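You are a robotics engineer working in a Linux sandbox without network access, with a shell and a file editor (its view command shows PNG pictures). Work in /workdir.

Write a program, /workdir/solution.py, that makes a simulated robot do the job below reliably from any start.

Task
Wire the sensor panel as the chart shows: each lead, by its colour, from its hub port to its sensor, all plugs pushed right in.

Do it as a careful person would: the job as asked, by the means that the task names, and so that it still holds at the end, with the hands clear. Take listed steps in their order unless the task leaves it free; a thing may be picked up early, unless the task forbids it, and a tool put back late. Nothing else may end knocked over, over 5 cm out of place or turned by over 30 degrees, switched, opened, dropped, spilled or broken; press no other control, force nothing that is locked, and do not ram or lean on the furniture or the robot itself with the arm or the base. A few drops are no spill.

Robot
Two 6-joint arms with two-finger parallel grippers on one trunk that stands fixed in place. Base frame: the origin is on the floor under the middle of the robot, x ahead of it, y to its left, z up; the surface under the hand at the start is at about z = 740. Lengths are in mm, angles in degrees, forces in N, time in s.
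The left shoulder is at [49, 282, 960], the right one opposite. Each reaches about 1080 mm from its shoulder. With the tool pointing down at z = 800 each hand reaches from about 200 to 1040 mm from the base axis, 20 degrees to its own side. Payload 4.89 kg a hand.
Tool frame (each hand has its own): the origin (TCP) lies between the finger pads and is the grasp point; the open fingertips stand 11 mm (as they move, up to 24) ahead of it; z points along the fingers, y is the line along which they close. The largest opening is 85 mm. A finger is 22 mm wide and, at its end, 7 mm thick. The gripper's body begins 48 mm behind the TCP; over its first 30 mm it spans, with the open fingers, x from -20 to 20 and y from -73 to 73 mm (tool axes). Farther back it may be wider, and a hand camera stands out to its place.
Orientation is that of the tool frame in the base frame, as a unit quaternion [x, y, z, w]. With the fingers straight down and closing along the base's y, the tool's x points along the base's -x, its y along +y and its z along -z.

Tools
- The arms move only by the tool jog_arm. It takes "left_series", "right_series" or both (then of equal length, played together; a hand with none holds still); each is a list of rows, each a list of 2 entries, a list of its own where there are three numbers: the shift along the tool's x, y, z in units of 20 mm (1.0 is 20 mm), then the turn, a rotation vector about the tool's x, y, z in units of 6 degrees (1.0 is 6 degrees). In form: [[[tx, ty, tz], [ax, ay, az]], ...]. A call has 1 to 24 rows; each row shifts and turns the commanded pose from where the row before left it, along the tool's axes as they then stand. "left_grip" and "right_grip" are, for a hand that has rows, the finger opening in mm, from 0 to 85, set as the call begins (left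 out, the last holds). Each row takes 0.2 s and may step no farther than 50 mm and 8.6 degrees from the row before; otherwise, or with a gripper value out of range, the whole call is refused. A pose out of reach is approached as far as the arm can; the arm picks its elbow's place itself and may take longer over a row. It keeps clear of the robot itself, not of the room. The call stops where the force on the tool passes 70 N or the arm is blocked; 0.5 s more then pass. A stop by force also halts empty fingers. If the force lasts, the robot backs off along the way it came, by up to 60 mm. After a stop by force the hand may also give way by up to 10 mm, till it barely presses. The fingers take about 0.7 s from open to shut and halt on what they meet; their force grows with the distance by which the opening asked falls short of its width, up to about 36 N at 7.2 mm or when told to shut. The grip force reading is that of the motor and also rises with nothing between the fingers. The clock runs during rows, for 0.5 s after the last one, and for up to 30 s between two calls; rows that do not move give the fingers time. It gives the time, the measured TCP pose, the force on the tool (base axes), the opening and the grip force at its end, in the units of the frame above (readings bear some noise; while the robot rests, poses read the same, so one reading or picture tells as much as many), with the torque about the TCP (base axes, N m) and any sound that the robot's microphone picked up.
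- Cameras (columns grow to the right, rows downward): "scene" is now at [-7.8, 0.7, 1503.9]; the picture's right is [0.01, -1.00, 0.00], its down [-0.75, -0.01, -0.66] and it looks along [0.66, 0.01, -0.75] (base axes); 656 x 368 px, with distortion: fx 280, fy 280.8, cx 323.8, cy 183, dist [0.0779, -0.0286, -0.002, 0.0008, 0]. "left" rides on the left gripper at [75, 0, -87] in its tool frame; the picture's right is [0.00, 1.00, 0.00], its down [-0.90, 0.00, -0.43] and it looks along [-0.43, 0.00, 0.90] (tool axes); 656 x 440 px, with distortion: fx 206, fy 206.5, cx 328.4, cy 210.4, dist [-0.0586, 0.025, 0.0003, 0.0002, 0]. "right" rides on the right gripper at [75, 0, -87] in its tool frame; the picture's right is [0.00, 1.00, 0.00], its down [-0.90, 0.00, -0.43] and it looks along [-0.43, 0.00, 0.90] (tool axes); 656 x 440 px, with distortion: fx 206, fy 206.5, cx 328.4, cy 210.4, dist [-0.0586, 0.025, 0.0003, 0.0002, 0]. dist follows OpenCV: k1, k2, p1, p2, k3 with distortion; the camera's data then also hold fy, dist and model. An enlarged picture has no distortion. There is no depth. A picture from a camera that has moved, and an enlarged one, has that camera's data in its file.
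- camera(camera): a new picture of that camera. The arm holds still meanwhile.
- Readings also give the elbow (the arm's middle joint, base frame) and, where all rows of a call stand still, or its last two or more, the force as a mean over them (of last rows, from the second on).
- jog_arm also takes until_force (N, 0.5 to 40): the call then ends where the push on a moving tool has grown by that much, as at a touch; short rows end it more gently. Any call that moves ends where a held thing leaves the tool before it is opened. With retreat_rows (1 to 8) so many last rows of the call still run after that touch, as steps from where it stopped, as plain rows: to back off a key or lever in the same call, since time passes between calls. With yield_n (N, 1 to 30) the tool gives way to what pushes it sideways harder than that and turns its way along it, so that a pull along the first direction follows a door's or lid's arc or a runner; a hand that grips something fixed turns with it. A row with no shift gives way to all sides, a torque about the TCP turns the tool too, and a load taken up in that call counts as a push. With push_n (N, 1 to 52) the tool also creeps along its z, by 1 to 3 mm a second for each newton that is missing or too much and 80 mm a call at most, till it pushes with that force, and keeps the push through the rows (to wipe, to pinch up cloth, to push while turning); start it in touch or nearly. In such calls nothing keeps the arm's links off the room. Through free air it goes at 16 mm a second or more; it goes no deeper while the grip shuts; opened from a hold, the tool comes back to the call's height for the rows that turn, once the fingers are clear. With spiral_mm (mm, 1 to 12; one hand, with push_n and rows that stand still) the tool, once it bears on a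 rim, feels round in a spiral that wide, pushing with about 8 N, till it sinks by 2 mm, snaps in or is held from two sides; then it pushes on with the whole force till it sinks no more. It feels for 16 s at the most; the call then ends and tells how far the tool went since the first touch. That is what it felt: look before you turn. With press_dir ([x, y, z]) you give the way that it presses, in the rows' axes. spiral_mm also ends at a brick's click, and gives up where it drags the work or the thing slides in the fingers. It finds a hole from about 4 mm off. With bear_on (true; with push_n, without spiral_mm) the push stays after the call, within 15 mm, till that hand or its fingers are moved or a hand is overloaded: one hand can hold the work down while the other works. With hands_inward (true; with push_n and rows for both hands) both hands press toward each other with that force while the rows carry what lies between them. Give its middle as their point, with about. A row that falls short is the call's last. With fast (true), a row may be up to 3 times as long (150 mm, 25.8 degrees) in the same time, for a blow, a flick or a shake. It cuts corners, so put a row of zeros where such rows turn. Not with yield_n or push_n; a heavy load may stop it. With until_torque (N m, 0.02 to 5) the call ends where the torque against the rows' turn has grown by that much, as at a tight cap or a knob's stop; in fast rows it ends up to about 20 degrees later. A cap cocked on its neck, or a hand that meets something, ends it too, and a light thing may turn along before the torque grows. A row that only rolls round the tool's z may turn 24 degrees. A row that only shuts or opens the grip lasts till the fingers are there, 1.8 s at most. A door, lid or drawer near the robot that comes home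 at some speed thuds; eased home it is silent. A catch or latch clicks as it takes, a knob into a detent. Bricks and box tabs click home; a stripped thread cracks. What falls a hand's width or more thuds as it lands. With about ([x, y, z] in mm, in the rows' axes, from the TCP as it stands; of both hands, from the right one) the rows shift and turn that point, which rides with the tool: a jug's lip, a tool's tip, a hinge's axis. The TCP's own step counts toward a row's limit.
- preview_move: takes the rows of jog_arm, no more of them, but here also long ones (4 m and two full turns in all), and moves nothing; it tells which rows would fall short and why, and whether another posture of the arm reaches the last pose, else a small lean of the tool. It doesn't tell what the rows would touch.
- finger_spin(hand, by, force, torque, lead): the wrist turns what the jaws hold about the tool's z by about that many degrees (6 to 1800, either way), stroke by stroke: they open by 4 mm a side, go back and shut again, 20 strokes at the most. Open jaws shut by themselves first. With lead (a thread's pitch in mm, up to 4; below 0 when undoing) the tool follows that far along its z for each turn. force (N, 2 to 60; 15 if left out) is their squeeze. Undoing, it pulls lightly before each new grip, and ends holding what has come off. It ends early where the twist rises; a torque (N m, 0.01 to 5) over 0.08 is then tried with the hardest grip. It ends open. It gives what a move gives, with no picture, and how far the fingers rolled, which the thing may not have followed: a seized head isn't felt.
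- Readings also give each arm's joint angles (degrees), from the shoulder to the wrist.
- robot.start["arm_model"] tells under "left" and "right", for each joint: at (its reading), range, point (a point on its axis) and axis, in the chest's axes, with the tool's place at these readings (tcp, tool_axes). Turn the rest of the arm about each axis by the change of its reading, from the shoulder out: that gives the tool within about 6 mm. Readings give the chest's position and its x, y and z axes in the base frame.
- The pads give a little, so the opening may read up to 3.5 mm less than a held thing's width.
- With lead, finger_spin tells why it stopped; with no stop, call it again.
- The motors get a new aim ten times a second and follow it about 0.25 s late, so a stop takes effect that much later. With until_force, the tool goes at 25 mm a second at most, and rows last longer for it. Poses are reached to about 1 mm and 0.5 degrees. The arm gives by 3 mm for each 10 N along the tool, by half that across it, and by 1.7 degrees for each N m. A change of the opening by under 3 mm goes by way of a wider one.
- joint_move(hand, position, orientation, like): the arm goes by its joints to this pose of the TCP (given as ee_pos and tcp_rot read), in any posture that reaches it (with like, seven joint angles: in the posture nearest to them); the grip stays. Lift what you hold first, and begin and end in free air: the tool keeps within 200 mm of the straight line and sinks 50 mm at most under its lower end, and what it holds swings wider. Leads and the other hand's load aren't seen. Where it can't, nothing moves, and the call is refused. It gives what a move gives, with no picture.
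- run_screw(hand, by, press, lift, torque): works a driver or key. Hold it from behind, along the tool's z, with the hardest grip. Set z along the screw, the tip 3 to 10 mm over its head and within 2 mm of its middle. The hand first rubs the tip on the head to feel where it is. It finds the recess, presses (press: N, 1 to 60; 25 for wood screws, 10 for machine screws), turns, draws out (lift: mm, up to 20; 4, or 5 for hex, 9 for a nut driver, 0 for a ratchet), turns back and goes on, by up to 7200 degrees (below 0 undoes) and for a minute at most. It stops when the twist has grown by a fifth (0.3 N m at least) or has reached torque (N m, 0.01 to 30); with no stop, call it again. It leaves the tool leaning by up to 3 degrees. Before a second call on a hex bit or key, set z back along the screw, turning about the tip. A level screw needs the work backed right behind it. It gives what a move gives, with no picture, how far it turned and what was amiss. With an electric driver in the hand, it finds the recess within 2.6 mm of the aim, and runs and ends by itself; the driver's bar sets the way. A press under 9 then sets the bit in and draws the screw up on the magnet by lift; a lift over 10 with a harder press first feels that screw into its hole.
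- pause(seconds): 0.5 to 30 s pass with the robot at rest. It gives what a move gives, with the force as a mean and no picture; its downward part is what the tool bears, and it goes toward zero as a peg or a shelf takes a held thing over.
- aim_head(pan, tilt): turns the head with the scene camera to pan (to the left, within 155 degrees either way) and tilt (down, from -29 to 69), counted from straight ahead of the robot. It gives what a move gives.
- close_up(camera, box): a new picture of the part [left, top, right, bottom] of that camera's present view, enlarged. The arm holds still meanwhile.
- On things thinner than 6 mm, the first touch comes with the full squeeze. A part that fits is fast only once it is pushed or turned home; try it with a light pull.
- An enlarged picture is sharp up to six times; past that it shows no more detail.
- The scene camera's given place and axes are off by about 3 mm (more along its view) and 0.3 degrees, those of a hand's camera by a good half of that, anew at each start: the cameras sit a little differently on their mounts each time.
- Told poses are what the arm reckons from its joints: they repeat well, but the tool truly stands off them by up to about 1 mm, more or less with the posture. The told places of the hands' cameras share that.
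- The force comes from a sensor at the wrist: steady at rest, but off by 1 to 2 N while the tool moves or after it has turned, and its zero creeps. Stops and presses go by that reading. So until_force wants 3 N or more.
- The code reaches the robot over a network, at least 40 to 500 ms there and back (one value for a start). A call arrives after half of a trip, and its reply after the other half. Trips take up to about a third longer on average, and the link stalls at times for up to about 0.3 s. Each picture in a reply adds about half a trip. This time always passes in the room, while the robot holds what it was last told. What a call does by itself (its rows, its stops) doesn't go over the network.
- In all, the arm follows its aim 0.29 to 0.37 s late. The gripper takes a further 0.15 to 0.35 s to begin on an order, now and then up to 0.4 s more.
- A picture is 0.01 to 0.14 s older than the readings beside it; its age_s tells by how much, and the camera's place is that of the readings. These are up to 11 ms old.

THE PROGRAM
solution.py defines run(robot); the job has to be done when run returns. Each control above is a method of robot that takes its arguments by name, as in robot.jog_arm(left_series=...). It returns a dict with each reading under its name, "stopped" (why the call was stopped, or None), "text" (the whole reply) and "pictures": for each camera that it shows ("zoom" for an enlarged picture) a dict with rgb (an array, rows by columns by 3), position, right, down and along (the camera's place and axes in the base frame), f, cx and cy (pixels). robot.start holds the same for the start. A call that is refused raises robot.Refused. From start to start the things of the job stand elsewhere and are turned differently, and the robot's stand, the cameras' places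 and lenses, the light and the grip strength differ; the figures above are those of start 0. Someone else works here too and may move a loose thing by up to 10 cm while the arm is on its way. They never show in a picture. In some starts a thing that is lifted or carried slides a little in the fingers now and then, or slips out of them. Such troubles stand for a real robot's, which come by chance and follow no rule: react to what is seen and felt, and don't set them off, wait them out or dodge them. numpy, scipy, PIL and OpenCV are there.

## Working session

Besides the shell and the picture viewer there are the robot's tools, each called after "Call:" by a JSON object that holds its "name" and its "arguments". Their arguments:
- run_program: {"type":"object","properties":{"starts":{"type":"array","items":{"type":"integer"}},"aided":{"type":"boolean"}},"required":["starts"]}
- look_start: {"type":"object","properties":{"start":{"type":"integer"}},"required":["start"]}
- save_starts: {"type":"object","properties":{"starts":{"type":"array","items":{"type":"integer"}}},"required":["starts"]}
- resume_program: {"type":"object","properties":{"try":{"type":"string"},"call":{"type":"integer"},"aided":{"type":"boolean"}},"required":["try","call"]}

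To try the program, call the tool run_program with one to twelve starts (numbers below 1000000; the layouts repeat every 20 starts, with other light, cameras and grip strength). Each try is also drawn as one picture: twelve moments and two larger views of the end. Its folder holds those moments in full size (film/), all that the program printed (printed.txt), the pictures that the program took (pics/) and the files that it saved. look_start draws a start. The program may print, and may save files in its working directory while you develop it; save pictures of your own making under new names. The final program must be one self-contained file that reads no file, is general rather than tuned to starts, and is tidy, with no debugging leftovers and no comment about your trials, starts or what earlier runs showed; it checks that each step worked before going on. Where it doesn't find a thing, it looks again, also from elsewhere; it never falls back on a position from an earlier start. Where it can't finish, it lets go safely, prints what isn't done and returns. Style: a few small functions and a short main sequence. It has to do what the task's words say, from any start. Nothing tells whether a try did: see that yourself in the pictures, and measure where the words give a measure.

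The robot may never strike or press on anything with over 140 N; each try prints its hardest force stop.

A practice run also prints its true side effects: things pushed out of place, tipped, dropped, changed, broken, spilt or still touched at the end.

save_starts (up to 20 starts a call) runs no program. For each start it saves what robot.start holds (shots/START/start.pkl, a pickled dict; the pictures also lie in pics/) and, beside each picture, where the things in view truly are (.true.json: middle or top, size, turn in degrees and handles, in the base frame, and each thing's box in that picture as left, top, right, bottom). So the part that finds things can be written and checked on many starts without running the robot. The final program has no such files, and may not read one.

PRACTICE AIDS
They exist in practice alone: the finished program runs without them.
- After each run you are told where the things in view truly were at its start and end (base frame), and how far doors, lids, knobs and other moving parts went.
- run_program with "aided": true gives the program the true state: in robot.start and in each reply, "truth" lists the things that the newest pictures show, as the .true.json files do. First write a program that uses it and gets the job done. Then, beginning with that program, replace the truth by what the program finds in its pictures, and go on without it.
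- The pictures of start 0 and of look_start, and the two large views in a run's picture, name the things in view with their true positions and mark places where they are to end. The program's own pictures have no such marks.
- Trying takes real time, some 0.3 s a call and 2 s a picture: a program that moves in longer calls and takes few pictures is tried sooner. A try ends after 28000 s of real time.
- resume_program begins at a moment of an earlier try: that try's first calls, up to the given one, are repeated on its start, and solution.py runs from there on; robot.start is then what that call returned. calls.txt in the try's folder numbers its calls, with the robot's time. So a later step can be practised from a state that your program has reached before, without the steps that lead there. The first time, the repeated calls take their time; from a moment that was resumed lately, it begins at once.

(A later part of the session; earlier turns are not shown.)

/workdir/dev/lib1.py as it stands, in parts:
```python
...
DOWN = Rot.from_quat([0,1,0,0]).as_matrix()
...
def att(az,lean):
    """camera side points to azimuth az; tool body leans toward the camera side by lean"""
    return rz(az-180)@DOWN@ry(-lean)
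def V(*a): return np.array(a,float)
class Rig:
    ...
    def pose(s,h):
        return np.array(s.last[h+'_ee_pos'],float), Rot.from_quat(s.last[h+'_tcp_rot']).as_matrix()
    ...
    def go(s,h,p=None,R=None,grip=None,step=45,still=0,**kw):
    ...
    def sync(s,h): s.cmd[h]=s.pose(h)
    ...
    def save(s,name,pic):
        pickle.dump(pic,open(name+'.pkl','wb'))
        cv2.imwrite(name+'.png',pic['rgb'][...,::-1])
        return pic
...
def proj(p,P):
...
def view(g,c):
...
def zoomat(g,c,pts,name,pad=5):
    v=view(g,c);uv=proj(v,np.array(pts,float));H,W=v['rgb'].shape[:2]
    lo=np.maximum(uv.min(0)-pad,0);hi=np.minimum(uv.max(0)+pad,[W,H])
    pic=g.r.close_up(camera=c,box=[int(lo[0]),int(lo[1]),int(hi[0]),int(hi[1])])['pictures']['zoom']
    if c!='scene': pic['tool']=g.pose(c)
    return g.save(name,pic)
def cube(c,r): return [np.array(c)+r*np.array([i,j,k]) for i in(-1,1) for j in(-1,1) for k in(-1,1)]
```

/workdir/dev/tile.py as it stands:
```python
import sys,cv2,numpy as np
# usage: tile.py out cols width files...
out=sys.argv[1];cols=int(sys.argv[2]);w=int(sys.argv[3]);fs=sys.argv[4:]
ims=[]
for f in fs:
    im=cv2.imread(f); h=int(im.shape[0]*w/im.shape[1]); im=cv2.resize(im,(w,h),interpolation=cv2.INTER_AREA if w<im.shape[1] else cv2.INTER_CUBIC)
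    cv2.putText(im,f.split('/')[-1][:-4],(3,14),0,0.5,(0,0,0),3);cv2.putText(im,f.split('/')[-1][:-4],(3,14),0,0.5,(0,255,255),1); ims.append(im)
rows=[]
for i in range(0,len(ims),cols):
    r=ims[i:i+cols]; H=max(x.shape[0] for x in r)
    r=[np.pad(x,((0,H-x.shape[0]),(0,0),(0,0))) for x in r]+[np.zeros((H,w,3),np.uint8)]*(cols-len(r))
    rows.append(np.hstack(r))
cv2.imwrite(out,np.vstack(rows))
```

Call:
{"name": "run_program", "arguments": {"starts": [0,1,2,3,4,5,6,7,8,9]}}

```text
start 0: the program ran to its end; ended at 4 s after 7 calls; force stops 0; side effects: none; picture: runs/009_start0/film.png
truly, at the start (base frame, mm): blue sensor lead middle [625.0, 179.0, 742.0]; blue sensor plug middle [486.0, 180.0, 745.0], turned 90.0 degrees; blue sensor plug middle [765.0, 179.0, 745.0], turned -90.0 degrees; yellow sensor lead middle [631.0, -279.0, 742.0]; yellow sensor plug middle [491.0, -273.0, 745.0], turned 87.0 degrees; yellow sensor plug middle [770.0, -286.0, 745.0], turned -93.0 degrees; white sensor lead middle [631.0, 138.0, 742.0]; white sensor plug middle [492.0, 147.0, 745.0], turned 86.0 degrees; white sensor plug middle [770.0, 129.0, 745.0], turned -94.0 degrees; red sensor lead middle [657.0, -414.0, 742.0]; red sensor plug middle [523.0, -376.0, 745.0], turned 74.0 degrees; red sensor plug middle [792.0, -451.0, 745.0], turned -106.0 degrees; purple sensor lead middle [728.0, 245.0, 742.0]; purple sensor plug middle [593.0, 212.0, 745.0], turned 104.0 degrees; purple sensor plug middle [864.0, 278.0, 745.0], turned -76.0 degrees; green sensor lead middle [694.0, -357.0, 742.0]
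truly, at the end (base frame, mm): blue sensor lead middle [625.0, 179.0, 742.0]; blue sensor plug middle [486.0, 180.0, 745.0], turned 90.0 degrees; blue sensor plug middle [765.0, 179.0, 745.0], turned -90.0 degrees; yellow sensor lead middle [631.0, -279.0, 742.0]; yellow sensor plug middle [491.0, -273.0, 745.0], turned 87.0 degrees; yellow sensor plug middle [770.0, -286.0, 745.0], turned -93.0 degrees; white sensor lead middle [631.0, 138.0, 742.0]; white sensor plug middle [492.0, 147.0, 745.0], turned 86.0 degrees; white sensor plug middle [770.0, 129.0, 745.0], turned -94.0 degrees; red sensor lead middle [657.0, -414.0, 742.0]; red sensor plug middle [523.0, -376.0, 745.0], turned 74.0 degrees; red sensor plug middle [792.0, -451.0, 745.0], turned -106.0 degrees; purple sensor lead middle [728.0, 245.0, 742.0]; purple sensor plug middle [593.0, 212.0, 745.0], turned 104.0 degrees; purple sensor plug middle [864.0, 278.0, 745.0], turned -76.0 degrees; green sensor lead middle [694.0, -357.0, 742.0]

start 1: the program ran to its end; ended at 4 s after 7 calls; force stops 0; side effects: none; picture: runs/009_start1/film.png
truly, at the start (base frame, mm): blue sensor lead middle [738.0, 273.0, 742.0]; blue sensor plug middle [599.0, 266.0, 745.0], turned 93.0 degrees; blue sensor plug middle [878.0, 280.0, 745.0], turned -87.0 degrees; yellow sensor lead middle [832.0, -201.0, 743.0]; yellow sensor plug middle [692.0, -195.0, 746.0], turned 88.0 degrees; yellow sensor plug middle [971.0, -207.0, 745.0], turned -92.0 degrees; white sensor lead middle [751.0, 243.0, 742.0]; white sensor plug middle [611.0, 238.0, 745.0], turned 92.0 degrees; white sensor plug middle [890.0, 248.0, 745.0], turned -88.0 degrees; red sensor lead middle [757.0, -310.0, 742.0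]; red sensor plug middle [619.0, -286.0, 745.0], turned 80.0 degrees; red sensor plug middle [894.0, -333.0, 745.0], turned -100.0 degrees; purple sensor lead middle [827.0, 365.0, 742.0]; purple sensor plug middle [694.0, 325.0, 745.0], turned 107.0 degrees; purple sensor plug middle [961.0, 405.0, 745.0], turned -73.0 degrees; green sensor lead middle [727.0, -198.0, 743.0]
truly, at the end (base frame, mm): blue sensor lead middle [738.0, 273.0, 742.0]; blue sensor plug middle [599.0, 266.0, 745.0], turned 93.0 degrees; blue sensor plug middle [878.0, 280.0, 745.0], turned -87.0 degrees; yellow sensor lead middle [832.0, -201.0, 743.0]; yellow sensor plug middle [692.0, -195.0, 746.0], turned 88.0 degrees; yellow sensor plug middle [971.0, -207.0, 745.0], turned -92.0 degrees; white sensor lead middle [751.0, 243.0, 742.0]; white sensor plug middle [611.0, 238.0, 745.0], turned 92.0 degrees; white sensor plug middle [890.0, 248.0, 745.0], turned -88.0 degrees; red sensor lead middle [757.0, -310.0, 742.0]; red sensor plug middle [619.0, -286.0, 745.0], turned 80.0 degrees; red sensor plug middle [894.0, -333.0, 745.0], turned -100.0 degrees; purple sensor lead middle [827.0, 365.0, 742.0]; purple sensor plug middle [694.0, 325.0, 745.0], turned 107.0 degrees; purple sensor plug middle [961.0, 405.0, 745.0], turned -73.0 degrees; green sensor lead middle [727.0, -198.0, 743.0]

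start 2: the program ran to its end; ended at 5 s after 7 calls; force stops 0; side effects: none; picture: runs/009_start2/film.png
truly, at the start (base frame, mm): blue sensor lead middle [718.0, 268.0, 742.0]; blue sensor plug middle [579.0, 273.0, 745.0], turned 88.0 degrees; blue sensor plug middle [858.0, 264.0, 745.0], turned -92.0 degrees; yellow sensor lead middle [709.0, -167.0, 742.0]; yellow sensor plug middle [569.0, -174.0, 745.0], turned 93.0 degrees; yellow sensor plug middle [848.0, -161.0, 745.0], turned -87.0 degrees; white sensor lead middle [717.0, 236.0, 742.0]; white sensor plug middle [577.0, 239.0, 745.0], turned 89.0 degrees; white sensor plug middle [856.0, 234.0, 745.0], turned -91.0 degrees; red sensor lead middle [764.0, -282.0, 742.0]; red sensor plug middle [627.0, -254.0, 745.0], turned 78.0 degrees; red sensor plug middle [901.0, -310.0, 745.0], turned -102.0 degrees; purple sensor lead middle [688.0, 330.0, 742.0]; purple sensor plug middle [549.0, 335.0, 745.0], turned 88.0 degrees; purple sensor plug middle [827.0, 324.0, 745.0], turned -92.0 degrees; green sensor lead middle [702.0, -240.0, 742.0]
truly, at the end (base frame, mm): blue sensor lead middle [718.0, 268.0, 742.0]; blue sensor plug middle [579.0, 273.0, 745.0], turned 88.0 degrees; blue sensor plug middle [858.0, 264.0, 745.0], turned -92.0 degrees; yellow sensor lead middle [709.0, -167.0, 742.0]; yellow sensor plug middle [569.0, -174.0, 745.0], turned 93.0 degrees; yellow sensor plug middle [848.0, -161.0, 745.0], turned -87.0 degrees; white sensor lead middle [717.0, 236.0, 742.0]; white sensor plug middle [577.0, 239.0, 745.0], turned 89.0 degrees; white sensor plug middle [856.0, 234.0, 745.0], turned -91.0 degrees; red sensor lead middle [764.0, -282.0, 742.0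]; red sensor plug middle [627.0, -254.0, 745.0], turned 78.0 degrees; red sensor plug middle [901.0, -310.0, 745.0], turned -102.0 degrees; purple sensor lead middle [688.0, 330.0, 742.0]; purple sensor plug middle [549.0, 335.0, 745.0], turned 88.0 degrees; purple sensor plug middle [827.0, 324.0, 745.0], turned -92.0 degrees; green sensor lead middle [702.0, -240.0, 742.0]

start 3: the program ran to its end; ended at 4 s after 7 calls; force stops 0; side effects: none; picture: runs/009_start3/film.png
truly, at the start (base frame, mm): blue sensor lead middle [734.0, 292.0, 746.0]; blue sensor plug middle [599.0, 257.0, 745.0], turned 105.0 degrees; blue sensor plug middle [869.0, 327.0, 745.0], turned -75.0 degrees; yellow sensor lead middle [652.0, -123.0, 742.0]; yellow sensor plug middle [518.0, -83.0, 745.0], turned 73.0 degrees; yellow sensor plug middle [785.0, -163.0, 745.0], turned -107.0 degrees; white sensor lead middle [659.0, 248.0, 742.0]; white sensor plug middle [519.0, 248.0, 745.0], turned 90.0 degrees; white sensor plug middle [798.0, 248.0, 745.0], turned -90.0 degrees; red sensor lead middle [741.0, -290.0, 742.0]; red sensor plug middle [603.0, -270.0, 745.0], turned 82.0 degrees; red sensor plug middle [879.0, -309.0, 745.0], turned -98.0 degrees; purple sensor lead middle [629.0, 304.0, 742.0]; purple sensor plug middle [489.0, 303.0, 745.0], turned 90.0 degrees; purple sensor plug middle [768.0, 305.0, 745.0], turned -90.0 degrees; green sensor lead middle [630.0, -221.0, 742.0]
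truly, at the end (base frame, mm): blue sensor lead middle [734.0, 292.0, 746.0]; blue sensor plug middle [599.0, 257.0, 745.0], turned 105.0 degrees; blue sensor plug middle [869.0, 327.0, 745.0], turned -75.0 degrees; yellow sensor lead middle [652.0, -123.0, 742.0]; yellow sensor plug middle [518.0, -83.0, 745.0], turned 73.0 degrees; yellow sensor plug middle [785.0, -163.0, 745.0], turned -107.0 degrees; white sensor lead middle [659.0, 248.0, 742.0]; white sensor plug middle [519.0, 248.0, 745.0], turned 90.0 degrees; white sensor plug middle [798.0, 248.0, 745.0], turned -90.0 degrees; red sensor lead middle [741.0, -290.0, 742.0]; red sensor plug middle [603.0, -270.0, 745.0], turned 82.0 degrees; red sensor plug middle [879.0, -309.0, 745.0], turned -98.0 degrees; purple sensor lead middle [629.0, 304.0, 742.0]; purple sensor plug middle [489.0, 303.0, 745.0], turned 90.0 degrees; purple sensor plug middle [768.0, 305.0, 745.0], turned -90.0 degrees; green sensor lead middle [630.0, -221.0, 742.0]

start 4: the program ran to its end; ended at 6 s after 7 calls; force stops 0; side effects: none; picture: runs/009_start4/film.png
truly, at the start (base frame, mm): blue sensor lead middle [628.0, 283.0, 742.0]; blue sensor plug middle [489.0, 271.0, 745.0], turned 95.0 degrees; blue sensor plug middle [767.0, 295.0, 745.0], turned -85.0 degrees; yellow sensor lead middle [657.0, -177.0, 742.0]; yellow sensor plug middle [518.0, -168.0, 745.0], turned 86.0 degrees; yellow sensor plug middle [797.0, -187.0, 745.0], turned -94.0 degrees; white sensor lead middle [612.0, 228.0, 742.0]; white sensor plug middle [473.0, 213.0, 745.0], turned 96.0 degrees; white sensor plug middle [751.0, 244.0, 745.0], turned -84.0 degrees; red sensor lead middle [589.0, -267.0, 742.0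]; red sensor plug middle [450.0, -282.0, 745.0], turned 96.0 degrees; red sensor plug middle [727.0, -252.0, 745.0], turned -84.0 degrees; purple sensor lead middle [723.0, 321.0, 742.0]; purple sensor plug middle [584.0, 313.0, 745.0], turned 94.0 degrees; purple sensor plug middle [863.0, 330.0, 745.0], turned -86.0 degrees; green sensor lead middle [591.0, -208.0, 742.0]
truly, at the end (base frame, mm): blue sensor lead middle [628.0, 283.0, 742.0]; blue sensor plug middle [489.0, 271.0, 745.0], turned 95.0 degrees; blue sensor plug middle [767.0, 295.0, 745.0], turned -85.0 degrees; yellow sensor lead middle [657.0, -177.0, 742.0]; yellow sensor plug middle [518.0, -168.0, 745.0], turned 86.0 degrees; yellow sensor plug middle [797.0, -187.0, 745.0], turned -94.0 degrees; white sensor lead middle [612.0, 228.0, 742.0]; white sensor plug middle [473.0, 213.0, 745.0], turned 96.0 degrees; white sensor plug middle [751.0, 244.0, 745.0], turned -84.0 degrees; red sensor lead middle [589.0, -267.0, 742.0]; red sensor plug middle [450.0, -282.0, 745.0], turned 96.0 degrees; red sensor plug middle [727.0, -252.0, 745.0], turned -84.0 degrees; purple sensor lead middle [723.0, 321.0, 742.0]; purple sensor plug middle [584.0, 313.0, 745.0], turned 94.0 degrees; purple sensor plug middle [863.0, 330.0, 745.0], turned -86.0 degrees; green sensor lead middle [591.0, -208.0, 742.0]

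start 5: the program ran to its end; ended at 4 s after 7 calls; force stops 0; side effects: none; picture: runs/009_start5/film.png
truly, at the start (base frame, mm): blue sensor lead middle [638.0, 223.0, 742.0]; blue sensor plug middle [499.0, 231.0, 745.0], turned 87.0 degrees; blue sensor plug middle [777.0, 215.0, 745.0], turned -93.0 degrees; yellow sensor lead middle [592.0, -236.0, 742.0]; yellow sensor plug middle [453.0, -243.0, 745.0], turned 93.0 degrees; yellow sensor plug middle [731.0, -230.0, 745.0], turned -87.0 degrees; white sensor lead middle [607.0, 185.0, 742.0]; white sensor plug middle [468.0, 185.0, 745.0], turned 90.0 degrees; white sensor plug middle [747.0, 185.0, 745.0], turned -90.0 degrees; red sensor lead middle [584.0, -310.0, 742.0]; red sensor plug middle [445.0, -313.0, 745.0], turned 91.0 degrees; red sensor plug middle [724.0, -306.0, 745.0], turned -89.0 degrees; purple sensor lead middle [720.0, 269.0, 742.0]; purple sensor plug middle [581.0, 285.0, 745.0], turned 83.0 degrees; purple sensor plug middle [858.0, 252.0, 745.0], turned -97.0 degrees; green sensor lead middle [603.0, -274.0, 742.0]
truly, at the end (base frame, mm): blue sensor lead middle [638.0, 223.0, 742.0]; blue sensor plug middle [499.0, 231.0, 745.0], turned 87.0 degrees; blue sensor plug middle [777.0, 215.0, 745.0], turned -93.0 degrees; yellow sensor lead middle [592.0, -236.0, 742.0]; yellow sensor plug middle [453.0, -243.0, 745.0], turned 93.0 degrees; yellow sensor plug middle [731.0, -230.0, 745.0], turned -87.0 degrees; white sensor lead middle [607.0, 185.0, 742.0]; white sensor plug middle [468.0, 185.0, 745.0], turned 90.0 degrees; white sensor plug middle [747.0, 185.0, 745.0], turned -90.0 degrees; red sensor lead middle [584.0, -310.0, 742.0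]; red sensor plug middle [445.0, -313.0, 745.0], turned 91.0 degrees; red sensor plug middle [724.0, -306.0, 745.0], turned -89.0 degrees; purple sensor lead middle [720.0, 269.0, 742.0]; purple sensor plug middle [581.0, 285.0, 745.0], turned 83.0 degrees; purple sensor plug middle [858.0, 252.0, 745.0], turned -97.0 degrees; green sensor lead middle [603.0, -274.0, 742.0]

start 6: the program ran to its end; ended at 7 s after 7 calls; force stops 0; side effects: none; picture: runs/009_start6/film.png
truly, at the start (base frame, mm): blue sensor lead middle [678.0, 297.0, 742.0]; blue sensor plug middle [538.0, 298.0, 745.0], turned 89.0 degrees; blue sensor plug middle [817.0, 296.0, 745.0], turned -91.0 degrees; yellow sensor lead middle [657.0, -175.0, 742.0]; yellow sensor plug middle [517.0, -175.0, 745.0], turned 90.0 degrees; yellow sensor plug middle [796.0, -175.0, 745.0], turned -90.0 degrees; white sensor lead middle [655.0, 243.0, 742.0]; white sensor plug middle [516.0, 253.0, 745.0], turned 86.0 degrees; white sensor plug middle [795.0, 233.0, 745.0], turned -94.0 degrees; red sensor lead middle [720.0, -276.0, 742.0]; red sensor plug middle [581.0, -259.0, 745.0], turned 83.0 degrees; red sensor plug middle [858.0, -293.0, 745.0], turned -97.0 degrees; purple sensor lead middle [751.0, 349.0, 742.0]; purple sensor plug middle [615.0, 319.0, 745.0], turned 102.0 degrees; purple sensor plug middle [888.0, 378.0, 745.0], turned -78.0 degrees; green sensor lead middle [742.0, -231.0, 742.0]
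truly, at the end (base frame, mm): blue sensor lead middle [678.0, 297.0, 742.0]; blue sensor plug middle [538.0, 298.0, 745.0], turned 89.0 degrees; blue sensor plug middle [817.0, 296.0, 745.0], turned -91.0 degrees; yellow sensor lead middle [657.0, -175.0, 742.0]; yellow sensor plug middle [517.0, -175.0, 745.0], turned 90.0 degrees; yellow sensor plug middle [796.0, -175.0, 745.0], turned -90.0 degrees; white sensor lead middle [655.0, 243.0, 742.0]; white sensor plug middle [516.0, 253.0, 745.0], turned 86.0 degrees; white sensor plug middle [795.0, 233.0, 745.0], turned -94.0 degrees; red sensor lead middle [720.0, -276.0, 742.0]; red sensor plug middle [581.0, -259.0, 745.0], turned 83.0 degrees; red sensor plug middle [858.0, -293.0, 745.0], turned -97.0 degrees; purple sensor lead middle [751.0, 349.0, 742.0]; purple sensor plug middle [615.0, 319.0, 745.0], turned 102.0 degrees; purple sensor plug middle [888.0, 378.0, 745.0], turned -78.0 degrees; green sensor lead middle [742.0, -231.0, 742.0]

start 7: the program ran to its end; ended at 10 s after 7 calls; force stops 0; side effects: none; picture: runs/009_start7/film.png
truly, at the start (base frame, mm): blue sensor lead middle [570.0, 241.0, 742.0]; blue sensor plug middle [431.0, 245.0, 745.0], turned 88.0 degrees; blue sensor plug middle [710.0, 237.0, 745.0], turned -92.0 degrees; yellow sensor lead middle [573.0, -215.0, 742.0]; yellow sensor plug middle [433.0, -214.0, 745.0], turned 89.0 degrees; yellow sensor plug middle [712.0, -217.0, 745.0], turned -91.0 degrees; white sensor lead middle [568.0, 191.0, 742.0]; white sensor plug middle [429.0, 190.0, 745.0], turned 90.0 degrees; white sensor plug middle [708.0, 191.0, 745.0], turned -90.0 degrees; red sensor lead middle [589.0, -362.0, 742.0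]; red sensor plug middle [459.0, -312.0, 745.0], turned 69.0 degrees; red sensor plug middle [720.0, -411.0, 745.0], turned -111.0 degrees; purple sensor lead middle [662.0, 290.0, 742.0]; purple sensor plug middle [525.0, 270.0, 745.0], turned 99.0 degrees; purple sensor plug middle [800.0, 311.0, 745.0], turned -81.0 degrees; green sensor lead middle [616.0, -277.0, 742.0]
truly, at the end (base frame, mm): blue sensor lead middle [570.0, 241.0, 742.0]; blue sensor plug middle [431.0, 245.0, 745.0], turned 88.0 degrees; blue sensor plug middle [710.0, 237.0, 745.0], turned -92.0 degrees; yellow sensor lead middle [573.0, -215.0, 742.0]; yellow sensor plug middle [433.0, -214.0, 745.0], turned 89.0 degrees; yellow sensor plug middle [712.0, -217.0, 745.0], turned -91.0 degrees; white sensor lead middle [568.0, 191.0, 742.0]; white sensor plug middle [429.0, 190.0, 745.0], turned 90.0 degrees; white sensor plug middle [708.0, 191.0, 745.0], turned -90.0 degrees; red sensor lead middle [589.0, -362.0, 742.0]; red sensor plug middle [459.0, -312.0, 745.0], turned 69.0 degrees; red sensor plug middle [720.0, -411.0, 745.0], turned -111.0 degrees; purple sensor lead middle [662.0, 290.0, 742.0]; purple sensor plug middle [525.0, 270.0, 745.0], turned 99.0 degrees; purple sensor plug middle [800.0, 311.0, 745.0], turned -81.0 degrees; green sensor lead middle [616.0, -277.0, 742.0]

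start 8: the program ran to its end; ended at 7 s after 7 calls; force stops 0; side effects: none; picture: runs/009_start8/film.png
truly, at the start (base frame, mm): blue sensor lead middle [722.0, 134.0, 742.0]; blue sensor plug middle [583.0, 127.0, 745.0], turned 93.0 degrees; blue sensor plug middle [862.0, 142.0, 745.0], turned -87.0 degrees; yellow sensor lead middle [699.0, -331.0, 742.0]; yellow sensor plug middle [560.0, -320.0, 745.0], turned 85.0 degrees; yellow sensor plug middle [838.0, -342.0, 745.0], turned -95.0 degrees; white sensor lead middle [707.0, 85.0, 742.0]; white sensor plug middle [568.0, 85.0, 745.0], turned 90.0 degrees; white sensor plug middle [847.0, 85.0, 745.0], turned -90.0 degrees; red sensor lead middle [768.0, -406.0, 742.0]; red sensor plug middle [629.0, -402.0, 745.0], turned 91.0 degrees; red sensor plug middle [908.0, -399.0, 745.0], turned -89.0 degrees; purple sensor lead middle [719.0, 181.0, 742.0]; purple sensor plug middle [580.0, 180.0, 745.0], turned 90.0 degrees; purple sensor plug middle [859.0, 182.0, 745.0], turned -90.0 degrees; green sensor lead middle [697.0, -385.0, 742.0]
truly, at the end (base frame, mm): blue sensor lead middle [722.0, 134.0, 742.0]; blue sensor plug middle [583.0, 127.0, 745.0], turned 93.0 degrees; blue sensor plug middle [862.0, 142.0, 745.0], turned -87.0 degrees; yellow sensor lead middle [699.0, -331.0, 742.0]; yellow sensor plug middle [560.0, -320.0, 745.0], turned 85.0 degrees; yellow sensor plug middle [838.0, -342.0, 745.0], turned -95.0 degrees; white sensor lead middle [707.0, 85.0, 742.0]; white sensor plug middle [568.0, 85.0, 745.0], turned 90.0 degrees; white sensor plug middle [847.0, 85.0, 745.0], turned -90.0 degrees; red sensor lead middle [768.0, -406.0, 742.0]; red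 sensor plug middle [629.0, -402.0, 745.0], turned 91.0 degrees; red sensor plug middle [908.0, -399.0, 745.0], turned -89.0 degrees; purple sensor lead middle [719.0, 181.0, 742.0]; purple sensor plug middle [580.0, 180.0, 745.0], turned 90.0 degrees; purple sensor plug middle [859.0, 182.0, 745.0], turned -90.0 degrees; green sensor lead middle [697.0, -385.0, 742.0]

start 9: the program ran to its end; ended at 5 s after 7 calls; force stops 0; side effects: none; picture: runs/009_start9/film.png
truly, at the start (base frame, mm): blue sensor lead middle [564.0, 271.0, 742.0]; blue sensor plug middle [424.0, 275.0, 745.0], turned 88.0 degrees; blue sensor plug middle [703.0, 267.0, 745.0], turned -92.0 degrees; yellow sensor lead middle [537.0, -151.0, 742.0]; yellow sensor plug middle [399.0, -133.0, 745.0], turned 83.0 degrees; yellow sensor plug middle [676.0, -169.0, 745.0], turned -97.0 degrees; white sensor lead middle [532.0, 235.0, 742.0]; white sensor plug middle [392.0, 245.0, 745.0], turned 86.0 degrees; white sensor plug middle [671.0, 225.0, 745.0], turned -94.0 degrees; red sensor lead middle [653.0, -290.0, 742.0]; red sensor plug middle [516.0, -318.0, 745.0], turned 101.0 degrees; red sensor plug middle [789.0, -262.0, 745.0], turned -79.0 degrees; purple sensor lead middle [582.0, 331.0, 742.0]; purple sensor plug middle [442.0, 326.0, 745.0], turned 92.0 degrees; purple sensor plug middle [721.0, 337.0, 745.0], turned -88.0 degrees; green sensor lead middle [546.0, -203.0, 742.0]
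truly, at the end (base frame, mm): blue sensor lead middle [564.0, 271.0, 742.0]; blue sensor plug middle [424.0, 275.0, 745.0], turned 88.0 degrees; blue sensor plug middle [703.0, 267.0, 745.0], turned -92.0 degrees; yellow sensor lead middle [537.0, -151.0, 742.0]; yellow sensor plug middle [399.0, -133.0, 745.0], turned 83.0 degrees; yellow sensor plug middle [676.0, -169.0, 745.0], turned -97.0 degrees; white sensor lead middle [532.0, 235.0, 742.0]; white sensor plug middle [392.0, 245.0, 745.0], turned 86.0 degrees; white sensor plug middle [671.0, 225.0, 745.0], turned -94.0 degrees; red sensor lead middle [653.0, -290.0, 742.0]; red sensor plug middle [516.0, -318.0, 745.0], turned 101.0 degrees; red sensor plug middle [789.0, -262.0, 745.0], turned -79.0 degrees; purple sensor lead middle [582.0, 331.0, 742.0]; purple sensor plug middle [442.0, 326.0, 745.0], turned 92.0 degrees; purple sensor plug middle [721.0, 337.0, 745.0], turned -88.0 degrees; green sensor lead middle [546.0, -203.0, 742.0]
```

```bash
cd /workdir
mkdir -p dev/tmp; for s in 1 3 7 8; do for n in panel chart sleft sright; do cp runs/009_start$s/$n.png dev/tmp/$n$s.png; done; done; cd dev/tmp; python3 ../tile.py ../t.png 4 400 panel[1378].png chart[1378].png sleft[1378].png sright[1378].png
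```

```text
(no output)
```

View /workdir/dev/t.png

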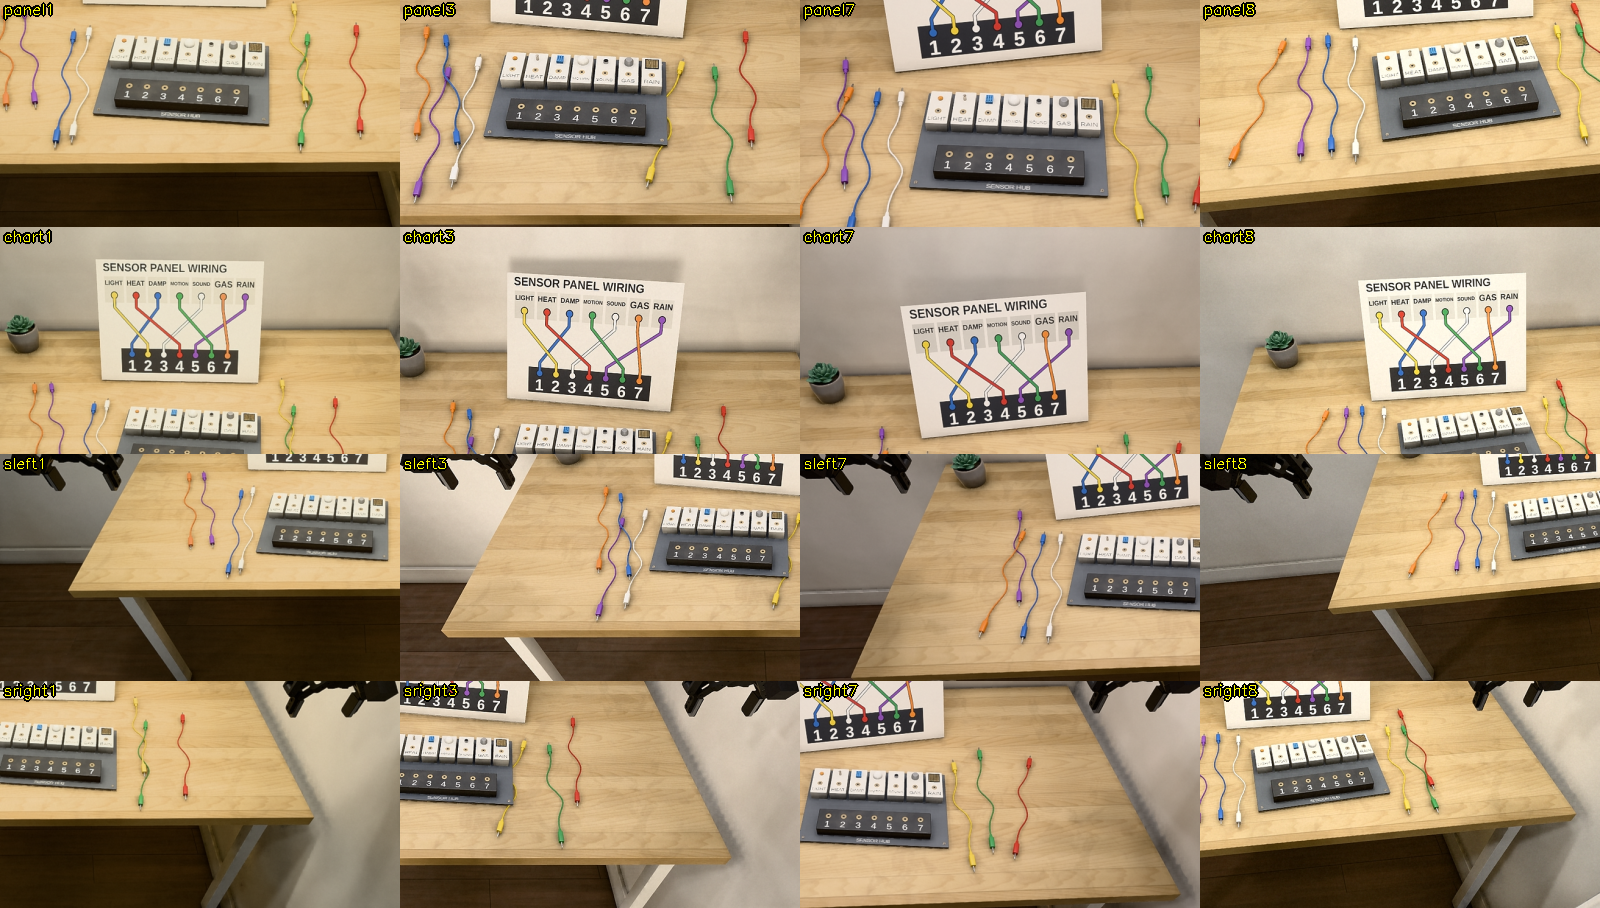

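```bash
cd /workdir; cat dev/lib1.py > solution.py; cat >> solution.py <<'E'
def run(robot):
    g=Rig(robot); g.show=lambda *a:None
    g.go('left',[520,420,1080],DOWN);g.go('right',[520,-420,1080],DOWN)
    r=robot.camera(camera='right')
    T=r['truth']; T=T['things'] if isinstance(T,dict) else T
    pl=sorted([t for t in T if t['name']=='red sensor plug'],key=lambda t:t['centre'][0])
    c=V(*pl[0]['centre']);az=pl[0]['yaw']+90
    h='right';u=V(np.cos(np.radians(az)),np.sin(np.radians(az)),0)
    R=att(az,0);c=c-u*2.5
    g.go(h,c+V(0,0,80),R,grip=24)
    zoomat(g,h,cube(c,35),'t0')
    g.go(h,c+V(0,0,20.5),R,step=20)
    g.go(h,grip=0,still=3)
    out=[];prev=None
    for i,p in enumerate([c+V(0,0,20.5),c+V(40,0,100),V(650,-380,1080)]+[V(600,-330,1100),V(700,-400,1080)]*5):
        r0=g.go(h,p,R,step=25)
        t,Rm=g.pose(h)
        v=view(g,h);uv=proj(v,np.array(cube(t+Rm@V(0,0,20),28)));lo=uv.min(0);hi=uv.max(0)
        r=robot.close_up(camera=h,box=[int(lo[0]),int(lo[1]),int(hi[0]),int(hi[1])])
        g.save(f'a{i:02d}',r['pictures']['zoom'])
        T=r['truth']; T=T['things'] if isinstance(T,dict) else T
        q=[(np.linalg.norm(V(*x['centre'])-t),Rm.T@(V(*x['centre'])-t),x.get('tilt')) for x in T if x['name']=='red sensor plug']
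        q=min(q,key=lambda a:a[0]) if q else None
        s=(f"{q[1][0]:.0f},{q[1][2]:.0f},{q[2]}" if q else '-')+f",w{r0[h+'_gripper_width']:.1f}"+(' '+r0['stopped'] if r0['stopped'] else '')+''.join(l for l in r0['text'].split('\n') if 'heard' in l)
        out.append(s)
        if r0['stopped']: g.sync(h)
    print(r0[h+'_grip_force'],' | '.join(out))
E
```

```text
(no output)
```

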